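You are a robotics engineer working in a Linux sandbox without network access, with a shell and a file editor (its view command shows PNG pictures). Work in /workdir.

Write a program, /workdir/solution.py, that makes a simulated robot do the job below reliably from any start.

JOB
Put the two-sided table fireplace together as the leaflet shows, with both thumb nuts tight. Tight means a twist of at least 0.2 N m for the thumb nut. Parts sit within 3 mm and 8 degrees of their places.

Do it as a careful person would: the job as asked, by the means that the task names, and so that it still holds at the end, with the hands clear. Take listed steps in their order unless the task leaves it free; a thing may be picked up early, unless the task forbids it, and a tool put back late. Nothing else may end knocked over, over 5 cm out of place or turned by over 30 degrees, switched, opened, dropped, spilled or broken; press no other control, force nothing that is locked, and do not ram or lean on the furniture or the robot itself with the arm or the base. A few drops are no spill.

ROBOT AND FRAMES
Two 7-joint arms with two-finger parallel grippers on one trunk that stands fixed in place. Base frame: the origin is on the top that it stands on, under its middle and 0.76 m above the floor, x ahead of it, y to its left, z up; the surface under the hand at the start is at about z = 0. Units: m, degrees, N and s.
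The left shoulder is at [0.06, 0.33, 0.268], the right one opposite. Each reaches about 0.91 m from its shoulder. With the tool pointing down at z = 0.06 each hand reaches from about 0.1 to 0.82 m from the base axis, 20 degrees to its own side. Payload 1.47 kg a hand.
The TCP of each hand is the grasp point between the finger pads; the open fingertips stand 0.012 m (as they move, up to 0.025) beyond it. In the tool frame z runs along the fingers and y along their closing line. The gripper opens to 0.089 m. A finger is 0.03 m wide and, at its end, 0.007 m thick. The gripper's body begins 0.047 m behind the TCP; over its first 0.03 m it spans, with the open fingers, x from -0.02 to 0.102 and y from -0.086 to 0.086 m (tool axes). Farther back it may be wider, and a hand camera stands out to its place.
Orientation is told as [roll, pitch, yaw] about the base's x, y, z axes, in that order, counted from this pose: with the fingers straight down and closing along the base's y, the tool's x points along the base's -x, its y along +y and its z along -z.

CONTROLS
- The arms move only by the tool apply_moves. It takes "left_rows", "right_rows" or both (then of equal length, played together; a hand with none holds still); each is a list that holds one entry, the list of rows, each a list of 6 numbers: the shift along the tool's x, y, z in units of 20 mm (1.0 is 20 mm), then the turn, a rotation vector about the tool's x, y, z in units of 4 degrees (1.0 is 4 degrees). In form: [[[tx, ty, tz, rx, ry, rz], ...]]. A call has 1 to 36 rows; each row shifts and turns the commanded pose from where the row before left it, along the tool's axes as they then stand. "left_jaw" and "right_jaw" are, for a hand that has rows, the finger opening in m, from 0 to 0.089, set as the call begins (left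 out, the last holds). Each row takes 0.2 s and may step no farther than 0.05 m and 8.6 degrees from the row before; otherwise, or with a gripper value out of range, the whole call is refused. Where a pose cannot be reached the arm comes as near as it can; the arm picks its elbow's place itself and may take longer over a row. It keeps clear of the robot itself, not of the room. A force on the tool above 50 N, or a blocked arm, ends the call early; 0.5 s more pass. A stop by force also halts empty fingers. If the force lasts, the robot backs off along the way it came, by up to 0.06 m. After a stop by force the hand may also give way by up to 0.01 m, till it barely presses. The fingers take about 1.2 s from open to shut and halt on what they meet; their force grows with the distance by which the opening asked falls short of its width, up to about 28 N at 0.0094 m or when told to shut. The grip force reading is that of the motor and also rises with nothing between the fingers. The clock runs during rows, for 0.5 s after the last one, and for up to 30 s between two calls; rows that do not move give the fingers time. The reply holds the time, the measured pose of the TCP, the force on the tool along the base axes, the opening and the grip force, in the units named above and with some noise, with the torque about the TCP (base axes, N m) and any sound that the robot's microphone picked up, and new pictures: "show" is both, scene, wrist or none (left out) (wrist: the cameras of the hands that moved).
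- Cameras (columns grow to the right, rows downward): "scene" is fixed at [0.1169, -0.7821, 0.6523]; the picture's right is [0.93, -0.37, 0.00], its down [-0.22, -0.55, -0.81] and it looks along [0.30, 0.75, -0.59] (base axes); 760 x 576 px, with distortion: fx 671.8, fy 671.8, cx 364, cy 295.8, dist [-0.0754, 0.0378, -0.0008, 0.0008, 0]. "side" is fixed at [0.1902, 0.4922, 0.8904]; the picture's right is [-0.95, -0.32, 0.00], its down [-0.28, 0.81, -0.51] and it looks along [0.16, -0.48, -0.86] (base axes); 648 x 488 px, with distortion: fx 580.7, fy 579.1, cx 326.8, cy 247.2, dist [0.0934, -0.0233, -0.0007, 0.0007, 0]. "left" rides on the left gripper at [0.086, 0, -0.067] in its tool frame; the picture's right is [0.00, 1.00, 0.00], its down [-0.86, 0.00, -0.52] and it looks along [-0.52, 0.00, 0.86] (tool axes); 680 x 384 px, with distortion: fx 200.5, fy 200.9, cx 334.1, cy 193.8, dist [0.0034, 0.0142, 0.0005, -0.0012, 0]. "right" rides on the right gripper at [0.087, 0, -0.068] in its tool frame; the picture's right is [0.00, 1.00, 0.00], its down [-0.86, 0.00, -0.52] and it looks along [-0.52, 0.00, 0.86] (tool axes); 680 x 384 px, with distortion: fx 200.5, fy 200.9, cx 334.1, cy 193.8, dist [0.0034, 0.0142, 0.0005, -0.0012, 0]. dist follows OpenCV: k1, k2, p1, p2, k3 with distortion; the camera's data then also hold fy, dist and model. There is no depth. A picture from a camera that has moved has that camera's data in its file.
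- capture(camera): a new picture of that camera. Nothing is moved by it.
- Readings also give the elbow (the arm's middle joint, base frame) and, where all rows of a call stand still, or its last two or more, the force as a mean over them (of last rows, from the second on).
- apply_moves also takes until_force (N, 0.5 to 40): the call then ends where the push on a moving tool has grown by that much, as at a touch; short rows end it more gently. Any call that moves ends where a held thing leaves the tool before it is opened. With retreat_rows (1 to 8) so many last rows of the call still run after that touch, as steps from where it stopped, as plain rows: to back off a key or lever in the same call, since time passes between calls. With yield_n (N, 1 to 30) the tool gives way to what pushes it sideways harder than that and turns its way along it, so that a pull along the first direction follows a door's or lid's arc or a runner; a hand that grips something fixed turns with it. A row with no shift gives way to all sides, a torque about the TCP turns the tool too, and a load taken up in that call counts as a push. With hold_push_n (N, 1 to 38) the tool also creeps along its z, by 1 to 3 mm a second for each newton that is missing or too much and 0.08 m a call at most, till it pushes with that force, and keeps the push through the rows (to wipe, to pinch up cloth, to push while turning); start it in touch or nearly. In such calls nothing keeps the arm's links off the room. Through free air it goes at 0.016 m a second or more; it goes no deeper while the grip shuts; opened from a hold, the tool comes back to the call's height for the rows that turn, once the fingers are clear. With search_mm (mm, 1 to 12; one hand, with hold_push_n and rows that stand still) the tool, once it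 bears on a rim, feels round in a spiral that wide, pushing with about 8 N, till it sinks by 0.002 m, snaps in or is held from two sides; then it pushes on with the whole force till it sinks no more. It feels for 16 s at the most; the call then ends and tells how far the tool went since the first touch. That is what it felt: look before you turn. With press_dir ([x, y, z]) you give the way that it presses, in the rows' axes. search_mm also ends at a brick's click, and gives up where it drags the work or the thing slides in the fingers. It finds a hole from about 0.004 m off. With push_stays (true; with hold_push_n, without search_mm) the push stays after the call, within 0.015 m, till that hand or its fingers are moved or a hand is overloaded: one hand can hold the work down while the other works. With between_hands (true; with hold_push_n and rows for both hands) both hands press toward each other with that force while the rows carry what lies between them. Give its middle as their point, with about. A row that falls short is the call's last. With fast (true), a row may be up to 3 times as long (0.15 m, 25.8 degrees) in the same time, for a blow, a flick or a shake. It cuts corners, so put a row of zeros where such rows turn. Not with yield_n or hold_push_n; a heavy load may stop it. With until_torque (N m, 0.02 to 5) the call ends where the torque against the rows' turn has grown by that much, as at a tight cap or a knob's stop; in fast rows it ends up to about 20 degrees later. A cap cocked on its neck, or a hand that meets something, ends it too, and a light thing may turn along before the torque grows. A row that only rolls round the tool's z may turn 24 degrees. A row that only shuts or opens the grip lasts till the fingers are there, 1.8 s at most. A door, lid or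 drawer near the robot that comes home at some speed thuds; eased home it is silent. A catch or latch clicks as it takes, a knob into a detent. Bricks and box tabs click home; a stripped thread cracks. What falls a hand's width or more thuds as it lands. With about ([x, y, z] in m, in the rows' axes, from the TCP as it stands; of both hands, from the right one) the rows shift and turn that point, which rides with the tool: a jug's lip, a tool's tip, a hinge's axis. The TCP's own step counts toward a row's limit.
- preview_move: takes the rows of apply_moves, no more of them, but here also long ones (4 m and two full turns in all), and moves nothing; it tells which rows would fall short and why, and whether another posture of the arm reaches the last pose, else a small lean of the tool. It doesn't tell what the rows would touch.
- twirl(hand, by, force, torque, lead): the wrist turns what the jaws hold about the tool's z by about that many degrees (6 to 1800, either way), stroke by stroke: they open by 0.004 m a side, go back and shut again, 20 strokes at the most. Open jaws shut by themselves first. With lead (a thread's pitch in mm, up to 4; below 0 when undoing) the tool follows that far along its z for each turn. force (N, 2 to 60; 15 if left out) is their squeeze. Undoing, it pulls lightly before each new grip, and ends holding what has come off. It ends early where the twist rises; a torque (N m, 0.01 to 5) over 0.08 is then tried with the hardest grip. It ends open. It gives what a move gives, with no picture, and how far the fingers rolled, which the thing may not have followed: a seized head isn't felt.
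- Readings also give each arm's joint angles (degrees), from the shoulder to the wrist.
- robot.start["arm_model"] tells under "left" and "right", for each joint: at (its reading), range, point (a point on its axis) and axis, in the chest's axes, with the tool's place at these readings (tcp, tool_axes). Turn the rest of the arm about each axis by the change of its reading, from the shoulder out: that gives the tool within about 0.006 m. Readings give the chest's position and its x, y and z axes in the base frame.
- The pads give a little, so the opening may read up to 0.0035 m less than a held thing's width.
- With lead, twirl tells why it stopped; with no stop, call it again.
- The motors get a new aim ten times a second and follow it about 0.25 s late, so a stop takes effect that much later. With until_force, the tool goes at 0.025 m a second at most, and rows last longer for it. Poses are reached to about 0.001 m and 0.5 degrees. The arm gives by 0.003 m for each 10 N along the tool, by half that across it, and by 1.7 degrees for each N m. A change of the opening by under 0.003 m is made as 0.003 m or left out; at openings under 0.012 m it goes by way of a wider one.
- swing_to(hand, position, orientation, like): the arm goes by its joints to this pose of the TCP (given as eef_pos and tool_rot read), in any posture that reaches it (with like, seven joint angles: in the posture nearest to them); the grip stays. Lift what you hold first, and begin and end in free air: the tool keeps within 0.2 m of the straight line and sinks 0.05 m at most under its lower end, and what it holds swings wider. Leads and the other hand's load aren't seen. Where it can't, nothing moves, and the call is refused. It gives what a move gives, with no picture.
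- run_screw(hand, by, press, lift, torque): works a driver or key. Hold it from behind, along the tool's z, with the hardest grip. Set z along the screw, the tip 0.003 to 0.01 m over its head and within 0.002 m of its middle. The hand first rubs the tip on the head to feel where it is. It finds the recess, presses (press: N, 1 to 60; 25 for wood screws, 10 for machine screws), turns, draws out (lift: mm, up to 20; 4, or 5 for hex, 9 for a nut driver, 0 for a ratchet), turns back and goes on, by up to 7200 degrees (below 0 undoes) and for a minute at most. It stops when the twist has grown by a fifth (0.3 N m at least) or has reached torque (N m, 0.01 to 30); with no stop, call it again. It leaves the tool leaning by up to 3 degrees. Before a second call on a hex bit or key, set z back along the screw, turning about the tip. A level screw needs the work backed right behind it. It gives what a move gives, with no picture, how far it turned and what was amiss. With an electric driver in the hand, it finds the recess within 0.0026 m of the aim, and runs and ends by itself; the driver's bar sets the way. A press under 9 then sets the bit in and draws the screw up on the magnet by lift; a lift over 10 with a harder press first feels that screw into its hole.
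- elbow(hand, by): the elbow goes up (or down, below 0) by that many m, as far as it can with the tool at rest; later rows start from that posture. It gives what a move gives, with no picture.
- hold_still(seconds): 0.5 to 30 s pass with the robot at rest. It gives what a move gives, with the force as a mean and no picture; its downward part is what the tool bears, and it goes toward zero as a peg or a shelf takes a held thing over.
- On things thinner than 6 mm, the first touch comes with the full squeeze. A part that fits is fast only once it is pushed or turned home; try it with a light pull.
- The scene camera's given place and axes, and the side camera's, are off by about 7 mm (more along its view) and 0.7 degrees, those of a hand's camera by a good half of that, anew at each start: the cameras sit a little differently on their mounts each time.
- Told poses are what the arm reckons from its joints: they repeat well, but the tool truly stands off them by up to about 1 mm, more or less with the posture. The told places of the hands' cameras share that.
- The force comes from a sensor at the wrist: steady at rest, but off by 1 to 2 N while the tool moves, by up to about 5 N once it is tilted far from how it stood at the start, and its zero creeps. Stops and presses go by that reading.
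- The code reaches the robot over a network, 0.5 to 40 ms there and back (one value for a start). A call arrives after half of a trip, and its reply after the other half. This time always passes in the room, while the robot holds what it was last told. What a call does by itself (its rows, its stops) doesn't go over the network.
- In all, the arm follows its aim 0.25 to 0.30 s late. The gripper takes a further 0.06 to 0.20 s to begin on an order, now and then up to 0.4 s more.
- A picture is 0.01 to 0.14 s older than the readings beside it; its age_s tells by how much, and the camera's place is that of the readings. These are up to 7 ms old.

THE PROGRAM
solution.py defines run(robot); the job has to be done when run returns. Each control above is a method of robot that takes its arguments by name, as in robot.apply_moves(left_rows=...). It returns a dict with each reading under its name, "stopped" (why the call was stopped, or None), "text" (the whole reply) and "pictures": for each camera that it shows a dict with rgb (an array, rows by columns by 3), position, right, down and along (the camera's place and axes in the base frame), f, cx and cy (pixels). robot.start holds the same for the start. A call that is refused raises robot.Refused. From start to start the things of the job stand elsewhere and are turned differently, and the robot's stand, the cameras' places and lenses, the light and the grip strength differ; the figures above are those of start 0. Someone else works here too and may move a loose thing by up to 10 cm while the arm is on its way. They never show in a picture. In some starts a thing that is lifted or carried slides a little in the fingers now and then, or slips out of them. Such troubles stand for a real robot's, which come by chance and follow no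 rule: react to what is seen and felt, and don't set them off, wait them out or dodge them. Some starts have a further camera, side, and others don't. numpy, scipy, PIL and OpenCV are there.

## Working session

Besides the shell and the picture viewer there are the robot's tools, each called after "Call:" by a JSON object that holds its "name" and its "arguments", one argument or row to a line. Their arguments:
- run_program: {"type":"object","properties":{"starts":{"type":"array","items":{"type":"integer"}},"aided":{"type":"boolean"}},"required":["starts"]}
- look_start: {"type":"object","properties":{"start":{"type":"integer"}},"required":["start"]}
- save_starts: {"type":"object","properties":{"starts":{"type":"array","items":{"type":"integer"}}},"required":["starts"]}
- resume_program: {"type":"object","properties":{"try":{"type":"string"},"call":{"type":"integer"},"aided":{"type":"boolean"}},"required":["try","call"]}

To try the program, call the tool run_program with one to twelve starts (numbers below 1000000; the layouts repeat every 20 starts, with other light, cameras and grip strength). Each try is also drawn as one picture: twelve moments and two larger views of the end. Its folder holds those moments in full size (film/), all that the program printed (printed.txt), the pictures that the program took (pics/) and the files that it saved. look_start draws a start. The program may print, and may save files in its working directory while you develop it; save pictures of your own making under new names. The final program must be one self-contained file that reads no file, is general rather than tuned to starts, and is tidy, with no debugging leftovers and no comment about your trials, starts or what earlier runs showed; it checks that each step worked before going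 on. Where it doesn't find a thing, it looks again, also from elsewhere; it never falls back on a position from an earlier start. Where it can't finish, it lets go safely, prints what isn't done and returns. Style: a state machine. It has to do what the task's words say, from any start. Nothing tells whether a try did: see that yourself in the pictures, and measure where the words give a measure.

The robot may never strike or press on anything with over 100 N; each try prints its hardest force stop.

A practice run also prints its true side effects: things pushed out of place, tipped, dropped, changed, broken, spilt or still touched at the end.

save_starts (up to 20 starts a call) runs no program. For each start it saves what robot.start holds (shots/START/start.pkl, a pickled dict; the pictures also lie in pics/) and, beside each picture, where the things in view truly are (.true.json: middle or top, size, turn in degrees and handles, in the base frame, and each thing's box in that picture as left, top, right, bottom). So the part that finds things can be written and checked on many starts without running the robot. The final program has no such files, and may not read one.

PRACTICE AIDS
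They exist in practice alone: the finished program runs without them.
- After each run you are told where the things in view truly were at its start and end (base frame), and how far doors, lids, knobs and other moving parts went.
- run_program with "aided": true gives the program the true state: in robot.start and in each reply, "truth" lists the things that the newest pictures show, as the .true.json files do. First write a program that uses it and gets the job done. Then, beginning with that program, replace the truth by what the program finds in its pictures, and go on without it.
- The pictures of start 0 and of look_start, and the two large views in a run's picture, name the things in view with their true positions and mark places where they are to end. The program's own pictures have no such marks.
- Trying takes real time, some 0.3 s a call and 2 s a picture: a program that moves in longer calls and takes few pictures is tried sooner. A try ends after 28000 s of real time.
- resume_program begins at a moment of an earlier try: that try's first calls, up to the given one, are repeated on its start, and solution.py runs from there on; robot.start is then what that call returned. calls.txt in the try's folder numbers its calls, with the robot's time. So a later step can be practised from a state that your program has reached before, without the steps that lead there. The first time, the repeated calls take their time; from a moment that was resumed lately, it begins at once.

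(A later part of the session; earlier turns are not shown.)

View /workdir/v/m.png

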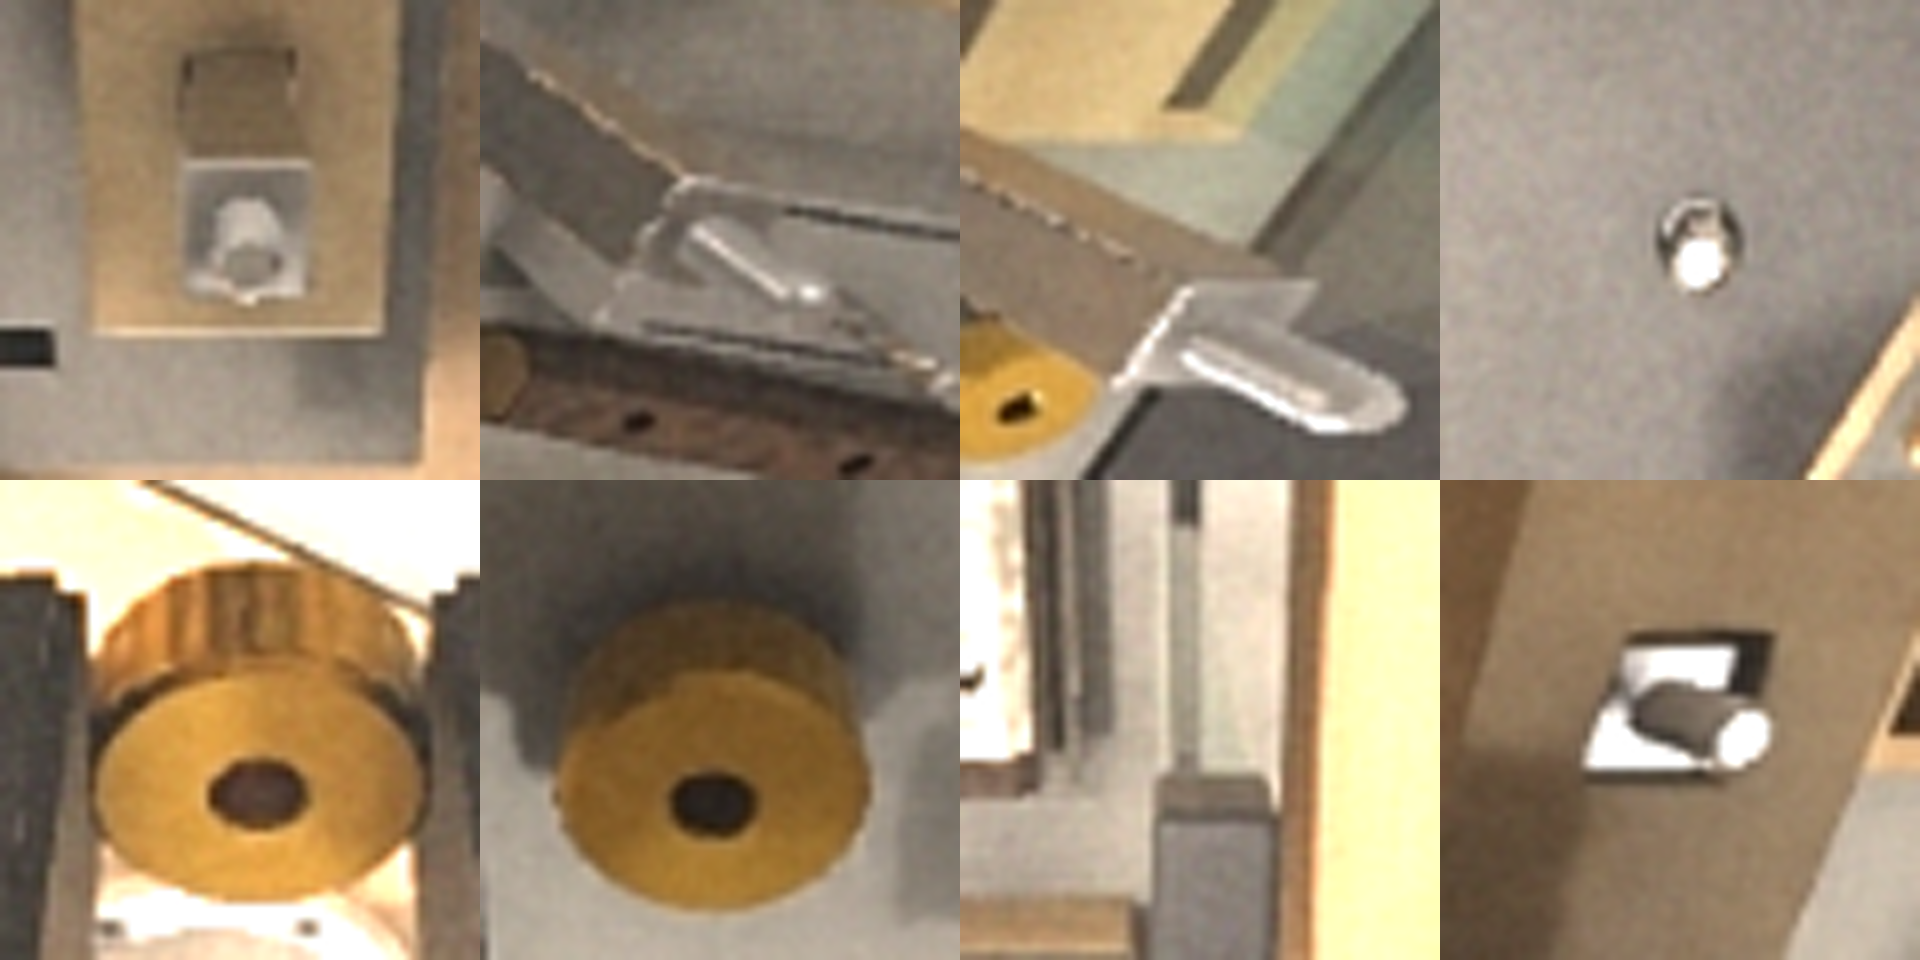

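```bash
cd /workdir && ls -la . src && cat build.sh && wc -l src/*.py
```

```text
.:
total 196
drwxr-xr-x  9 agent agent  4096 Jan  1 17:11 .
drwxr-xr-x 22 root  root   4096 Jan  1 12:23 ..
drwxr-xr-x  2 agent agent  4096 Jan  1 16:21 __pycache__
-rwxr-xr-x  1 agent agent   119 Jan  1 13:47 build.sh
-rw-r--r--  1 agent agent  2134 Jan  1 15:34 dl.py
-rw-r--r--  1 agent agent  1459 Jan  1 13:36 dv.py
-rw-r--r--  1 agent agent  1304 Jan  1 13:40 kin.py
-rw-r--r--  1 agent agent   630 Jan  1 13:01 mont.py
-rw-r--r--  1 agent agent   601 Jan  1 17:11 o1.py
-rw-r--r--  1 agent agent   542 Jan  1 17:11 o2.py
drwxr-xr-x  2 agent agent  4096 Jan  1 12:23 pics
drwxr-xr-x 15 agent agent  4096 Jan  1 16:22 runs
-rw-r--r--  1 agent agent  6467 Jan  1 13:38 shapefit.py
drwxr-xr-x 22 agent agent  4096 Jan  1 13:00 shots
-rw-r--r--  1 agent agent 55362 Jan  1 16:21 solution.py
drwxr-xr-x  2 agent agent  4096 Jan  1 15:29 src
drwxr-xr-x  3 agent agent  4096 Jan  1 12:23 start0
-rw-r--r--  1 agent agent  1016 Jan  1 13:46 t1.py
-rw-r--r--  1 agent agent  1124 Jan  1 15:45 t10.py
-rw-r--r--  1 agent agent  1970 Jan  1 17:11 t12.py
-rw-r--r--  1 agent agent   926 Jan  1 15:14 t2.py
-rw-r--r--  1 agent agent   972 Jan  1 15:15 t3.py
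-rw-r--r--  1 agent agent   537 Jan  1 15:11 t4.py
-rw-r--r--  1 agent agent  1622 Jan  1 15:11 t5.py
-rw-r--r--  1 agent agent  1117 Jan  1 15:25 t6.py
-rw-r--r--  1 agent agent  1441 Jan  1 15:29 t7.py
-rw-r--r--  1 agent agent   620 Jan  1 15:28 t8.py
-rw-r--r--  1 agent agent  1254 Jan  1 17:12 t9.py
-rw-r--r--  1 agent agent   234 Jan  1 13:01 truth.py
drwxr-xr-x  2 agent agent  4096 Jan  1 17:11 v
-rw-r--r--  1 agent agent  2356 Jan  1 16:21 x_probe.py
-rw-r--r--  1 agent agent  2344 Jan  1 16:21 x_rec.py
-rw-r--r--  1 agent agent  1092 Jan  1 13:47 x_survey.py

src:
total 72
drwxr-xr-x 2 agent agent  4096 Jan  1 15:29 .
drwxr-xr-x 9 agent agent  4096 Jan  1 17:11 ..
-rw-r--r-- 1 agent agent  2728 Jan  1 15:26 a_geometry.py
-rw-r--r-- 1 agent agent 11396 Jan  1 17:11 b_shapes.py
-rw-r--r-- 1 agent agent 16690 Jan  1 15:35 c_vision.py
-rw-r--r-- 1 agent agent  7402 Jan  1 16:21 d_arm.py
-rw-r--r-- 1 agent agent  5051 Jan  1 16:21 e_plan.py
-rw-r--r-- 1 agent agent  7706 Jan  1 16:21 f_job.py
-rw-r--r-- 1 agent agent    37 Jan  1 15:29 g_run.py
#!/bin/bash
cd /workdir; cat src/[a-w]_*.py "$@" > solution.py; python3 -m py_compile solution.py && wc -l solution.py
   92 src/a_geometry.py
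  256 src/b_shapes.py
  325 src/c_vision.py
  163 src/d_arm.py
   96 src/e_plan.py
  201 src/f_job.py
    2 src/g_run.py
 1135 total
```

```bash
cd /workdir && cat src/a_geometry.py src/b_shapes.py
```

```text
"""Put the two-sided table fireplace together as its leaflet shows.

Everything is found with the hand cameras, by fitting edge models of the parts to their pictures.
A state machine takes each part through: choose, pick, align, insert, release and verify.
Lengths are in metres, angles in degrees, poses are 4 x 4 matrices in the base frame.
"""
import itertools
from collections import Counter, namedtuple

import cv2
import numpy as np
from scipy.spatial.transform import Rotation

# ---------------------------------------------------------------------------------------------
# Poses
# ---------------------------------------------------------------------------------------------

X, Y, Z = np.eye(3)
DOWN = np.diag([-1.0, 1.0, -1.0, 1.0])
inv = np.linalg.inv


def pose(position=(0, 0, 0), rotvec=(0, 0, 0)):
    result = np.eye(4)
    result[:3, :3] = cv2.Rodrigues(np.radians(np.asarray(rotvec, float)))[0]
    result[:3, 3] = position
    return result


def shift(x=0.0, y=0.0, z=0.0):
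    return pose((x, y, z))


def turn(x=0.0, y=0.0, z=0.0):
    return pose(rotvec=(x, y, z))


def rotvec_of(frame):
    return Rotation.from_matrix(frame[:3, :3]).as_rotvec(degrees=True)


def yaw_of(frame):
    return np.degrees(np.arctan2(frame[1, 0], frame[0, 0]))


def lean_of(frame):
    return np.degrees(np.arccos(np.clip(frame[2, 2], -1, 1)))


def upright(frame, z=None):
    """The same place and yaw, standing level."""
    return pose((frame[0, 3], frame[1, 3], frame[2, 3] if z is None else z), (0, 0, yaw_of(frame)))


def at_height(frame, z):
    return shift(z=z - frame[2, 3]) @ frame


def apply(frame, points):
    return np.asarray(points) @ frame[:3, :3].T + frame[:3, 3]


def unit(vectors):
    return vectors / (np.linalg.norm(vectors, axis=-1, keepdims=True) + 1e-12)


def wrap(angle, period=360.0):
    return (angle + period / 2) % period - period / 2


def distance(a, b):
    return np.linalg.norm(a[:3, 3] - b[:3, 3])


def box_gap(points, boxes):
    """Signed distance from each point to the nearest of some boxes, given as (low, high) corners."""
    over = np.maximum(boxes[:, 0] - points[:, None], points[:, None] - boxes[:, 1])
    return (np.linalg.norm(np.maximum(over, 0), axis=2) + np.minimum(over.max(2), 0)).min(1)


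def hidden_by(points, eye, boxes):
    """Which points have one of the boxes between them and the eye."""
    ray = (eye - points)[:, None] + 1e-12
    near, far = (boxes[:, 0] - points[:, None]) / ray, (boxes[:, 1] - points[:, None]) / ray
    enter, leave = np.minimum(near, far).max(2), np.maximum(near, far).min(2)
    return (np.maximum(enter, 0) < np.minimum(leave, 1)).any(1)


def grown(boxes, margin):
    return boxes + np.array([-margin, margin])[:, None]


# ---------------------------------------------------------------------------------------------
# The parts. Each has its origin under its middle and its x along its length.
# ---------------------------------------------------------------------------------------------

TRAY_FLOOR = 0.005
PLINTH_TOP = 0.036
POST_X = 0.1
POST_TOP = 0.1425
STUD_TOP = 0.155
POCKET_FLOOR = 0.021
SLOT_Y = 0.04
SLOT_FLOOR = 0.021
BLOCK_HEIGHT = 0.036
BURNER_TOP = 0.03
PIN_X = 0.024
PIN_TOP = 0.06
LOG_HEIGHT = 0.018
PANE_HEIGHT = 0.121
HOOD_PLATE = 0.004
HOOD_HEIGHT = 0.048
NUT_HEIGHT = 0.016

Edges = namedtuple("Edges", "point tangent dark length")


def span(half, count):
    return np.linspace(-half, half, count)


def patch(xs, ys, zs):
    return np.array(list(itertools.product(xs, ys, zs)))


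def rectangle(half_x, half_y, z, x=0.0, y=0.0):
    return np.array([(x + a * half_x, y + b * half_y, z) for a, b in ((1, 1), (-1, 1), (-1, -1), (1, -1))])


def circle(radius, z, x=0.0, count=12):
    angle = np.arange(count) * 2 * np.pi / count
    reach = radius / np.cos(np.pi / count)
    return np.stack([x + reach * np.cos(angle), reach * np.sin(angle), np.full(count, z)], 1)


def sides(corners):
    return zip(corners, np.roll(corners, -1, 0))


class Shape:
    """The edges by which a thing is seen, and the boxes by which it hides and blocks others."""

    def __init__(self, plane, period=180, spacing=0.003, bevel=0.0):
        self.plane, self.period, self.spacing, self.bevel = plane, period, spacing, bevel
        self.samples = np.zeros((0, 18))
        self.boxes = np.zeros((0, 2, 3))
        self.solid = np.zeros((0, 3))
        self.rods = []
        self.skin = self.colour = None

    def paint(self, skin, light, warmth):
        """Points of plain surface, and the range of their log brightness and log red to blue against the plinth."""
        self.skin, self.colour = skin, np.array([light, warmth])

    def line(self, a, b, faces=(Z, Z), dark=(0, 0, 0), weight=1.0, rim=False, key=False):
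        """An edge between two faces. A rim shows only as outline; key edges lead the search."""
        a, b = np.asarray(a, float), np.asarray(b, float)
        length = np.linalg.norm(b - a)
        count = max(1, round(length / self.spacing))
        rest = np.concatenate([unit(b - a), *faces, dark, [weight * length / count, rim, key]])
        points = a + np.outer((np.arange(count) + 0.5) / count, b - a)
        self.samples = np.vstack([self.samples, np.hstack([points, np.tile(rest, (count, 1))])])

    def hole(self, corners, weight=1.0, dark=1, key=True):
        for a, b in sides(corners):
            self.line(a, b, dark=dark * unit(np.cross(Z, b - a)), weight=weight, key=key)

    def prism(self, corners, height, weight=1.0, foot=0.5, dark=0, rim=False, key=False):
        """An upright prism below the given top corners."""
        outward = [unit(np.cross(b - a, Z)) for a, b in sides(corners)]
        for i, (a, b) in enumerate(sides(corners)):
            inside = -dark * outward[i]
            self.line(a, b, (Z, outward[i]), inside, weight, rim, key)
            if foot:
                self.line(a - height * Z, b - height * Z, (-Z, outward[i]), inside, foot * weight, True)
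            if len(corners) == 4:
                self.line(a, a - height * Z, (outward[i - 1], outward[i]), weight=0.7 * weight, rim=True)

    def box(self, half_x, half_y, low, high, x=0.0):
        corners = np.array([(x - half_x, -half_y, low), (x + half_x, half_y, high)])
        points = patch(*(np.linspace(a, b, int((b - a) / 0.006) + 2) for a, b in corners.T))
        self.solid = np.vstack([self.solid, points[box_gap(points, corners[None]) > -1e-6]])
        self.boxes = np.vstack([self.boxes, [corners]])

    def rod(self, x, radius, low, high, weight=1.0):
        self.rods.append((x, radius, low, high, weight))

    def edges(self, eye):
        """The edges that face an eye, in the shape's own frame."""
        s = self.samples
        sight = unit(eye - s[:, :3])
        first, second = (sight * s[:, 6:9]).sum(1), (sight * s[:, 9:12]).sum(1)
        shown = (np.maximum(first, second) > 0.1) & ((np.minimum(first, second) < 0) | (s[:, 16] == 0))
        bend, between = (s[:, 6:9] * s[:, 9:12]).sum(1)[:, None], s[:, 6:9] + s[:, 9:12]
        crease = (np.minimum(first, second) > 0)[:, None] & (bend < 0.99)
        outward = unit(np.cross(s[:, 3:6], sight))
        outward = np.where(crease, unit(between), outward * np.sign((outward * between).sum(1))[:, None])
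        points = s[:, :3] + self.bevel * (bend < 0.99) * (outward - between / (1 + bend))
        rows = [np.hstack([points, s[:, 3:6], s[:, 12:15] * ~crease, s[:, 15:16]])[shown]]
        for x, radius, low, high, weight in self.rods:
            across = unit(np.cross(eye - x * X, Z))
            heights = np.arange(low, high, 0.002)
            for side in (radius, -radius):
                points = x * X + side * across + np.outer(heights, Z)
                rows.append(np.hstack([points, np.tile([*Z, 0, 0, 0, 0.002 * weight], (len(heights), 1))]))
        rows = np.vstack(rows)
        rows = rows[~hidden_by(rows[:, :3] + 0.003 * unit(eye - rows[:, :3]), eye, grown(self.boxes, -0.0003))]
        return Edges(rows[:, :3], rows[:, 3:6], rows[:, 6:9], rows[:, 9])


def plinth_shape():
    shape = Shape(PLINTH_TOP, spacing=0.004)
    shape.prism(rectangle(0.13, 0.06, PLINTH_TOP), PLINTH_TOP, weight=0.6, foot=0, key=True)
    shape.box(0.13, 0.06, 0, PLINTH_TOP)
    shape.paint(patch(span(0.12, 9), (-0.052, -0.028, 0.028, 0.052), [PLINTH_TOP]), (-0.6, 0.6), (-0.3, 0.3))
    shape.hole(rectangle(0.056, 0.018, PLINTH_TOP), weight=0.6)
    for side in (1, -1):
        shape.hole(rectangle(0.071, 0.003, PLINTH_TOP, y=side * SLOT_Y))
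        shape.prism(rectangle(0.0058, 0.0058, POST_TOP, side * POST_X), POST_TOP - PLINTH_TOP - 0.01, foot=0)
        shape.box(0.0058, 0.0058, PLINTH_TOP, POST_TOP, side * POST_X)
        shape.rod(side * POST_X, 0.003, POST_TOP + 0.003, STUD_TOP - 0.002)
        shape.box(0.002, 0.002, POST_TOP, STUD_TOP, side * POST_X)
    return shape


def rack_shape():
    shape = Shape(0.018)
    shape.box(0.08, 0.018, 0, 0.018)
    return shape


def block_shape(light, warmth):
    shape = Shape(BLOCK_HEIGHT)
    shape.prism(rectangle(0.0279, 0.0199, BLOCK_HEIGHT), BLOCK_HEIGHT, key=True)
    shape.hole(rectangle(0.0067, 0.0067, BLOCK_HEIGHT), weight=3)
    shape.box(0.028, 0.02, 0, BLOCK_HEIGHT)
    shape.paint(patch((-0.022, -0.014, 0.014, 0.022), span(0.014, 3), [BLOCK_HEIGHT]), light, warmth)
    return shape


def burner_shape():
    shape = Shape(BURNER_TOP)
    shape.prism(rectangle(0.0549, 0.017, BURNER_TOP), BURNER_TOP, foot=0.3, key=True)
    shape.box(0.055, 0.017, 0, BURNER_TOP)
    shape.paint(patch(span(0.048, 7), span(0.008, 3), [BURNER_TOP]), (-0.6, 1.0), (-0.1, 0.25))
    for side in (1, -1):
        shape.hole(rectangle(0.0464, 0.001, BURNER_TOP, y=side * 0.0136))
        shape.rod(side * PIN_X, 0.002, BURNER_TOP + 0.003, PIN_TOP - 0.002)
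        shape.box(0.0015, 0.0015, BURNER_TOP, PIN_TOP, side * PIN_X)
    return shape


def log_shape(half, dark, light, warmth):
    shape = Shape(LOG_HEIGHT - 0.003)
    upper = np.array([(0, 0.01, 0.0045), (0, 0.0055, 0.009), (0, -0.0055, 0.009), (0, -0.01, 0.0045)])
    ring = np.vstack([upper, -upper]) + LOG_HEIGHT / 2 * Z
    outward = [unit(np.cross(b - a, X)) for a, b in sides(ring)]
    for i, (a, b) in enumerate(sides(ring)):
        inside = -dark * unit(outward[i - 1] + outward[i])
        shape.line(a - half * X, a + half * X, (outward[i - 1], outward[i]), inside, rim=True, key=i in (0, 3))
        for end in (X, -X):
            shape.line(a + half * end, b + half * end, (outward[i], end), weight=1.5, key=i < 3)
    for side in (1, -1):
        shape.hole(circle(0.0029, LOG_HEIGHT, side * PIN_X), weight=4)
    shape.box(half, 0.005, 0, LOG_HEIGHT)
    shape.box(half, 0.0098, 0.0045, 0.0135)
    shape.paint(patch((0.005 - half, -0.014, -0.005, 0.005, 0.014, half - 0.005), span(0.003, 3), [LOG_HEIGHT]),
                light, warmth)
    return shape


def pane_shape():
    shape = Shape(PANE_HEIGHT - 0.003)
    shape.prism(rectangle(0.07, 0.003, PANE_HEIGHT), 0.008, foot=1, dark=1, rim=True, key=True)
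    shape.box(0.07, 0.003, PANE_HEIGHT - 0.008, PANE_HEIGHT)
    shape.box(0.07, 0.002, 0, PANE_HEIGHT - 0.008)
    shape.paint(patch(span(0.065, 14), [0], [PANE_HEIGHT - 0.001]), (-1.1, -0.35), (-0.1, 0.1))
    return shape


def hood_shape():
    shape = Shape(HOOD_PLATE, spacing=0.004)
    shape.prism(rectangle(0.122, 0.047, HOOD_PLATE), HOOD_PLATE, weight=0.7, foot=1, dark=1, rim=True, key=True)
    shape.prism(rectangle(0.017, 0.017, HOOD_HEIGHT), 0.02, weight=1.5, foot=0)
    shape.hole(rectangle(0.0575, 0.0414, HOOD_PLATE), dark=0)
    shape.box(0.122, 0.047, 0, HOOD_PLATE)
    shape.box(0.036, 0.029, 0, 0.016)
    shape.box(0.017, 0.017, 0, HOOD_HEIGHT)
    shape.paint(patch(span(0.114, 8), span(0.038, 4), [HOOD_PLATE]), (-1.0, -0.3), (-0.12, 0.02))
    for side in (1, -1):
        shape.hole(circle(0.0035, HOOD_PLATE, side * POST_X), dark=0, key=False)
    return shape


def nut_shape():
    shape = Shape(NUT_HEIGHT, period=0)
    shape.prism(circle(0.0125, NUT_HEIGHT - 0.0006, count=24), NUT_HEIGHT - 0.0012, rim=True, key=True)
    shape.hole(circle(0.0033, NUT_HEIGHT), weight=3)
    shape.rod(0, 0.013, 0.002, NUT_HEIGHT - 0.001)
    shape.box(0.009, 0.009, 0, NUT_HEIGHT)
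    shape.solid = np.vstack([circle(0.0128, z) for z in span(0.008, 4) + NUT_HEIGHT / 2] + [shape.solid])
    shape.paint(circle(0.008, NUT_HEIGHT), (-0.6, 0.6), (0.6, 1.3))
    return shape


SHAPES = {
    "plinth": plinth_shape(),
    "rack": rack_shape(),
    "burner": burner_shape(),
    "brown log": log_shape(0.05, 1, (-1.1, -0.4), (0.15, 0.4)),
    "white log": log_shape(0.038, 0, (0.1, 0.6), (-0.02, 0.11)),
    "sandstone block": block_shape((-0.3, 0.55), (0.24, 0.48)),
    "slate block": block_shape((-0.7, 0.1), (-0.2, -0.03)),
    "glass pane": pane_shape(),
    "hood": hood_shape(),
    "thumb nut": nut_shape(),
}


class Thing:
    def __init__(self, kind, frame):
        self.kind, self.shape, self.pose = kind, SHAPES[kind], frame

    @property
    def solid(self):
        return apply(self.pose, self.shape.solid)

    def overlaps(self, other):
        return box_gap(apply(inv(self.pose), other.solid), self.shape.boxes).min() < -0.0028


def tip_depth(opening):
    """How far the fingertips stand beyond the TCP: the fingers swing on parallel links."""
    return np.sqrt(0.055 ** 2 - (opening / 2 - 0.009) ** 2) - 0.0302


def hand_boxes(opening):
    """The gripper with its camera, in the tool frame."""
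    tip, pad = tip_depth(opening), opening / 2
    boxes = [((-0.023, -0.05, -0.06), (0.023, 0.05, -0.047)), ((-0.029, -0.052, -0.085), (0.029, 0.052, -0.06)),
             ((-0.04, -0.052, -0.2), (0.04, 0.052, -0.085)), ((-0.06, -0.03, -0.125), (-0.03, 0.03, -0.08)),
             ((0.078, -0.02, -0.1), (0.11, 0.02, -0.062)), ((0.035, -0.008, -0.13), (0.08, 0.008, -0.092))]
    for thick, back, front in ((0.008, 0.012, 0), (0.011, 0.038, 0.012), (0.024, 0.05, 0.038), (0.042, 0.1, 0.05)):
        boxes.append(((-0.016, pad, tip - back), (0.016, pad + thick, tip - front)))
        boxes.append(((-0.016, -pad - thick, tip - back), (0.016, -pad, tip - front)))
    return np.array(boxes)
```

```bash
cd /workdir && cat src/c_vision.py
```

```text
# ---------------------------------------------------------------------------------------------
# Seeing
# ---------------------------------------------------------------------------------------------

SURE = 0.42

Match = namedtuple("Match", "point pixel normal weight found")


class Optics:
    """What is learnt about a hand camera: its pose within its told frame, and how it shows the grey plinth."""

    def __init__(self):
        self.mount, self.grey = np.eye(4), np.full(3, 120.0)


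class View:
    """One picture of a hand camera."""

    def __init__(self, picture, tool, opening, optics):
        self.tool, self.opening, self.optics = tool, opening, optics
        self.told = np.eye(4)
        axes = np.stack([picture["right"], picture["down"], picture["along"]], 1)
        self.told[:3, :3] = Rotation.from_matrix(axes).as_matrix()
        self.told[:3, 3] = picture["position"]
        self.focal = np.array([picture["f"], picture.get("fy", picture["f"])])
        self.centre = np.array([picture["cx"], picture["cy"]])
        self.lens = np.asarray(picture.get("dist", np.zeros(5)), float)
        self.rgb = cv2.GaussianBlur(picture["rgb"].astype(np.float32), (0, 0), 0.6)
        self.size = np.array(self.rgb.shape[1::-1])
        self.slopes = [cv2.Scharr(self.rgb, -1, 1 - i, i, scale=1 / 32) for i in (0, 1)]

    @property
    def camera(self):
        return self.told @ self.optics.mount

    def project(self, points):
        local = apply(inv(self.camera), points)
        depth = np.maximum(local[..., 2], 1e-3)
        x, y = np.clip(local[..., 0] / depth, -3, 3), np.clip(local[..., 1] / depth, -3, 3)
        k1, k2, p1, p2, k3 = self.lens
        r = x * x + y * y
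        scale = 1 + r * (k1 + r * (k2 + r * k3))
        bent = [x * scale + 2 * p1 * x * y + p2 * (r + 2 * x * x), y * scale + p1 * (r + 2 * y * y) + 2 * p2 * x * y]
        return np.stack(bent, -1) * self.focal + self.centre

    def clear(self, points, blockers=()):
        """Which points are in the picture, with neither the hand nor a blocker before them."""
        pixels = self.project(points)
        eye = self.camera[:3, 3]
        shown = ((pixels > 4) & (pixels < self.size - 5)).all(1)
        hand = hand_boxes(self.opening)
        solids = [(self.tool, grown(hand[hand[:, 0, 0] < 0], 0.0015))]
        solids += [(thing.pose, grown(thing.shape.boxes, 0.001)) for thing in blockers]
        lifted = points + 0.003 * unit(eye - points)
        for frame, boxes in solids:
            back = inv(frame)
            local, source = apply(back, lifted), apply(back, eye)
            behind = hidden_by(local, source, np.array([[boxes[:, 0].min(0), boxes[:, 1].max(0)]]))
            if behind.any():
                shown[behind] &= ~hidden_by(local[behind], source, boxes)
        return shown

    def colours(self, points):
        return sample(self.rgb, self.project(points)[None])[0]

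    def likeness(self, shape, colours):
        """How well colours suit a shape, from 0 to 1."""
        tone = np.log((colours + 1) / self.optics.grey)
        values = np.stack([tone.mean(-1), tone[..., 0] - tone[..., 2]], -1)
        excess = np.maximum(np.maximum(shape.colour[:, 0] - values, values - shape.colour[:, 1]), 0)
        return np.exp(-((excess / (0.2, 0.06)) ** 2).sum(-1))

    def edges(self, thing, others):
        """The visible edges of a thing: points, their pixels, image directions, dark sides and weights."""
        edges = thing.shape.edges(apply(inv(thing.pose), self.camera[:3, 3]))
        shown = self.clear(apply(thing.pose, edges.point), [other for other in others if other is not thing])
        point, tangent, dark, length = (field[shown] for field in edges)
        pixel = self.project(apply(thing.pose, point))
        along = (self.project(apply(thing.pose, point + 1e-4 * tangent)) - pixel) / 1e-4
        normal = unit(along)[:, ::-1] * (1, -1)
        side = np.sign(((self.project(apply(thing.pose, point + 1e-4 * dark)) - pixel) * normal).sum(1))
        return point, pixel, normal, side, length * np.linalg.norm(along, axis=1)

    def contrast(self, pixels, normal, side):
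        """How clear an edge lies at pixels (edge points by tries by 2), from 0 to 1, and its raw slope."""
        tangent = normal[:, None, ::-1] * (1, -1)
        du, dv = (sum(sample(s, pixels + k * tangent) for k in (-1, 0, 1)) / 3 for s in self.slopes)
        nu, nv = normal[:, 0, None, None], normal[:, 1, None, None]
        across, along = du * nu + dv * nv, dv * nu - du * nv
        slope = np.sqrt((across ** 2).mean(2))
        strength = np.maximum(slope ** 2 - 2 * (along ** 2).mean(2), 0)
        strength *= across.sum(2) * side[:, None] <= 0
        floor = 0.8 + 0.012 * sample(self.rgb, pixels).mean(2)
        return strength / (strength + floor ** 2), slope

    def match(self, thing, others, reach):
        """For each visible edge point, the nearest clear edge of the picture within reach (pixels)."""
        point, pixel, normal, side, weight = self.edges(thing, others)
        if not len(point):
            return Match(point, pixel, normal, weight, weight)
        steps = np.arange(-np.ceil(reach) - 1, np.ceil(reach) + 1.1, 0.5)
        clear, slope = self.contrast(pixel[:, None] + normal[:, None] * steps[:, None], normal, side)
        peak = (slope[:, 2:-2] > slope[:, 1:-3]) & (slope[:, 2:-2] >= slope[:, 3:-1])
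        worth = peak * clear[:, 2:-2] * slope[:, 2:-2] ** 0.3 * np.exp(-(steps[2:-2] / reach) ** 2)
        rows, best = np.arange(len(point)), worth.argmax(1) + 2
        before, top, after = (slope[rows, best + k] for k in (-2, 0, 2))
        offset = steps[best] + np.clip(0.5 * (before - after) / np.minimum(before - 2 * top + after, -1e-6), -0.5, 0.5)
        found = clear[rows, best] * (worth.max(1) > 0)
        return Match(point, pixel + normal * offset[:, None], normal, weight, found)

    def misses(self, thing, match):
        return ((self.project(apply(thing.pose, match.point)) - match.pixel) * match.normal).sum(1)


def sample(image, pixels):
    pixels = pixels.astype(np.float32)
    return cv2.remap(image, pixels[..., 0], pixels[..., 1], cv2.INTER_LINEAR, borderMode=cv2.BORDER_REPLICATE)


def support(thing, views, others=()):
    """The share of a thing's visible edges that the pictures bear out, and their length in pixels."""
    borne = total = 0.0
    for view in views:
        match = view.match(thing, others, 1.5)
        borne += (match.weight * match.found * np.exp(-(view.misses(thing, match) / 1.2) ** 2)).sum()
        total += match.weight.sum()
    return borne / (total + 10), total


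def tint(thing, views, others=()):
    """How well the colour of a thing's visible surface suits its kind, from 0 to 1."""
    skin, marks = apply(thing.pose, thing.shape.skin), []
    for view in views:
        shown = view.clear(skin, [other for other in others if other is not thing])
        if shown.sum() > 3:
            marks.append(view.likeness(thing.shape, np.median(view.colours(skin[shown]), 0)))
    return np.mean(marks) if marks else 0.5


def merit(thing, views, others=()):
    """How surely the pictures show a thing at its pose, from 0 to 1."""
    return support(thing, views, others)[0] * (0.4 + 0.6 * tint(thing, views, others))


def linearise(view, thing, match, reach):
    """Weighted misses of a match, and their change with a step of the thing and of the camera."""
    points = apply(thing.pose, match.point)
    pixels = view.project(points)
    push = np.stack([((view.project(points + 1e-5 * axis) - pixels) * match.normal).sum(1) for axis in (X, Y, Z)], 1)
    push /= 1e-5
    miss = ((pixels - match.pixel) * match.normal).sum(1)
    weight = np.sqrt(match.weight * match.found / (1 + (miss / (0.3 * reach)) ** 2) ** 2)

    def change(frame):
        moment = np.radians(np.cross(points - frame[:3, 3], push))
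        return np.hstack([push @ frame[:3, :3], moment @ frame[:3, :3]]) * weight[:, None]

    return miss * weight, change(thing.pose), -change(view.camera)


def departure(start, frame):
    step = inv(start) @ frame
    return np.concatenate([step[:3, 3], rotvec_of(step)])


def fit(thing, views, others, slack, reaches=(3, 2, 1.5, 1.5), prior=None):
    """Move a thing onto its edges. The slack is how far it may leave the prior: x, y, z and turns."""
    prior = thing.pose if prior is None else prior
    stiffness = 1 / np.asarray(slack, float) ** 2
    for reach in reaches:
        matches = [(view, view.match(thing, others, reach)) for view in views]
        for _ in range(2):
            normal, right = np.diag(stiffness), stiffness * departure(prior, thing.pose)
            for view, match in matches:
                miss, change, _ = linearise(view, thing, match, reach)
                normal, right = normal + change.T @ change, right + change.T @ miss
            step = -np.linalg.solve(normal, right)
            thing.pose = thing.pose @ pose(step[:3], step[3:])


def nudge(thing, view, others, reach, depth=0.0, swing=0.0):
    """Try a thing at small steps sideways, along the line of sight and in yaw; leave it where it fits best."""
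    point, pixel, normal, side, weight = view.edges(thing, others)
    if len(point) < 10:
        return
    keep = slice(None, None, 1 + len(point) // 200)
    sight = apply(inv(thing.pose), view.camera[:3, 3]) - thing.shape.plane * Z
    fine = 1.2 * np.linalg.norm(sight) / view.focal[0]
    radius = np.linalg.norm(point[:, :2], axis=1).max()
    across, along, yaws = (span(half, 2 * min(int(np.ceil(half / step)), 8) + 1) for half, step in
                           ((reach, fine), (depth, fine * np.linalg.norm(sight) / radius), (swing, np.degrees(fine / radius))))
    offsets = patch(across, across, along) @ np.array([X, Y, unit(sight)])
    best = []
    for yaw in yaws:
        points = apply(turn(z=yaw), point[keep])[:, None] + offsets
        clear, slope = view.contrast(view.project(apply(thing.pose, points)), normal[keep], side[keep])
        marks = weight[keep] @ (clear * np.minimum(slope, 20) ** 0.3)
        best.append((marks.max(), yaw, *offsets[marks.argmax()]))
    _, yaw, *offset = max(best)
    thing.pose = thing.pose @ pose(offset, (0, 0, yaw))


LEVEL = (0.02, 0.02, 0.0003, 0.1, 0.1, 20)
RESTING = (0.02, 0.02, 0.002, 0.1, 0.1, 20)
FREE = (0.02, 0.02, 0.01, 1.0, 1.0, 20)


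def candidates(view, kind, floor, count):
    """Likely level poses of a kind of thing: its key edges, matched over a top view of the picture."""
    shape = SHAPES[kind]
    keys = shape.samples[shape.samples[:, 17] > 0]
    radius = np.linalg.norm(keys[:, :2], axis=1).max()
    cell = 0.003 if radius > 0.1 else 0.0015
    eye, height = view.camera[:3, 3], floor + shape.plane
    reach = 1.2 * (eye[2] - height)
    middle = eye[:2] + 0.35 * reach * unit(view.camera[:2, 2])
    xs, ys = (np.arange(c - reach, c + reach, cell) for c in middle)
    ground = np.stack([*np.meshgrid(xs, ys), np.full((len(ys), len(xs)), height)], -1)
    colours = sample(view.rgb, view.project(ground))
    top = np.log(colours + 25)
    coarse = ground[::4, ::4]
    shown = view.clear(coarse.reshape(-1, 3)).reshape(coarse.shape[:2]).astype(np.float32)
    shown = cv2.resize(shown, top.shape[1::-1], interpolation=cv2.INTER_NEAREST)
    dx, dy = (cv2.Scharr(top, -1, 1 - i, i, scale=1 / 32) for i in (0, 1))
    scale = shown / ((dx ** 2 + dy ** 2).mean(2) + 0.02 ** 2)
    maps = [(dx ** 2 - dy ** 2).mean(2) * scale, 2 * (dx * dy).mean(2) * scale]
    maps += [-d.mean(2) * np.sqrt(scale) for d in (dx, dy)]
    maps = cv2.GaussianBlur(np.stack(maps, -1), (0, 0), 0.8)
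    half = int(radius / cell) + 2
    suits = view.likeness(shape, cv2.GaussianBlur(colours, (0, 0), 1)).astype(np.float32)
    maps, suits = (cv2.copyMakeBorder(m, half, half, half, half, cv2.BORDER_CONSTANT) for m in (maps, suits))
    lengthwise = np.abs(keys[:, 3]) > 0.99
    weight = keys[:, 15] / np.sqrt(np.where(lengthwise, keys[lengthwise, 15].sum(), keys[~lengthwise, 15].sum()))
    yaws = np.arange(0, max(shape.period, 1), np.degrees(2.2 * cell / radius))
    scores = []
    for yaw in yaws:
        spin = turn(z=yaw)
        column, row = np.round(apply(spin, keys[:, :3])[:, :2] / cell).astype(int).T + half
        (tx, ty), dark = apply(spin, keys[:, 3:6])[:, :2].T, apply(spin, keys[:, 12:15])[:, :2]
        plain = ~dark.any(1)
        pattern = np.zeros((2 * half + 1, 2 * half + 1, 4), np.float32)
        values = np.column_stack([plain * (ty ** 2 - tx ** 2), plain * -2 * tx * ty, dark])
        np.add.at(pattern, (row, column), values * weight[:, None] / weight.sum())
        column, row = np.round(apply(spin, shape.skin)[:, :2] / cell).astype(int).T + half
        skin = np.zeros(pattern.shape[:2], np.float32)
        np.add.at(skin, (row, column), 1 / len(row))
        painted = cv2.matchTemplate(suits, skin, cv2.TM_CCORR)
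        scores.append(cv2.matchTemplate(maps, pattern, cv2.TM_CCORR) * (0.2 + 0.8 * painted ** 2))
    best, which = np.max(scores, 0), np.argmax(scores, 0)
    rows, columns = np.nonzero((best >= cv2.dilate(best, np.ones((13, 13)))) & (best > 0.12))
    order = np.argsort(-best[rows, columns])[:count]
    return [pose((xs[c], ys[r], floor), (0, 0, yaws[which[r, c]])) for r, c in zip(rows[order], columns[order])]


def guesses(kind, views, others, count):
    """Things of a kind that some pictures of one place may show, each with the pictures."""
    found = []
    for view in views:
        for frame in candidates(view, kind, TRAY_FLOOR, count):
            thing = Thing(kind, frame)
            if not any(distance(frame, other.pose) < 0.003 for other, _ in found):
                fit(thing, views, others, RESTING, (4, 3, 2, 1.5))
                found.append((thing, views))
    return found


def pick_out(found, wanted, others):
    """The best guesses that do not overlap, up to the wanted number of each kind."""
    chosen, wanted = [], Counter(wanted)
    while True:
        known = others + chosen
        found = [(thing, views) for thing, views in found
                 if wanted[thing.kind] and not any(thing.overlaps(o) or o.overlaps(thing) for o in known)]
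        marks = [merit(thing, views, known) for thing, views in found]
        if not marks or max(marks) < SURE:
            return chosen
        best, views = found[np.argmax(marks)]
        fit(best, views, known, RESTING)
        chosen.append(best)
        wanted[best.kind] -= 1
        found = [guess for guess, mark in zip(found, marks) if mark > SURE / 2 and guess[0] is not best]


def spot_plinth(view, frames):
    """The best fit of the plinth to one picture from some rough poses, with its support."""
    fits = []
    for frame in frames:
        seen = Thing("plinth", frame)
        nudge(seen, view, (), 0.005, 0.018, 1.5)
        fit(seen, [view], (), FREE, (3, 3, 2, 2, 1.5))
        fits.append((support(seen, [view])[0], seen))
    return max(fits, key=lambda guess: guess[0], default=(0, None))


def calibrate(views, plinth):
    """Find a camera's optics, and the plinth, from several pictures of the plinth."""
    optics = views[0].optics
    for stage in range(3):
        matches = []
        for view in views:
            frames = [plinth.pose] if stage else candidates(view, "plinth", 0, 3)
            frames = [f @ turn(z=180 * (f[:3, 0] @ plinth.pose[:3, 0] < 0)) for f in frames]
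            mark, seen = spot_plinth(view, frames)
            if mark < 0.55:
                return False
            matches.append(view.match(seen, (), 1.5))
            if not stage:
                plinth.pose = upright(seen.pose, 0)
        slack = np.concatenate([LEVEL, [0.01] * 3, [1] * 3] + [[0.0002] * 3 + [0.04] * 3] * len(views))
        for width in (60, 20, 6, 3, 2):
            normal, right = np.diag(1 / slack ** 2), np.zeros(len(slack))
            right[:6] = departure(upright(plinth.pose, 0), plinth.pose) / slack[:6] ** 2
            for i, (view, match) in enumerate(zip(views, matches)):
                miss, by_thing, by_camera = linearise(view, plinth, match, width)
                change = np.zeros((len(miss), len(slack)))
                change[:, :6], change[:, 6:12], change[:, 12 + 6 * i:18 + 6 * i] = by_thing, by_camera, by_camera
                normal, right = normal + change.T @ change, right + change.T @ miss
            step = -np.linalg.solve(normal, right)
            plinth.pose = plinth.pose @ pose(step[:3], step[3:6])
            optics.mount = optics.mount @ pose(step[6:9], step[9:12])
    optics.grey = np.median(np.vstack([view.colours(apply(plinth.pose, plinth.shape.skin)) for view in views]), 0)
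    return min(support(plinth, [view])[0] for view in views) > 0.55
```

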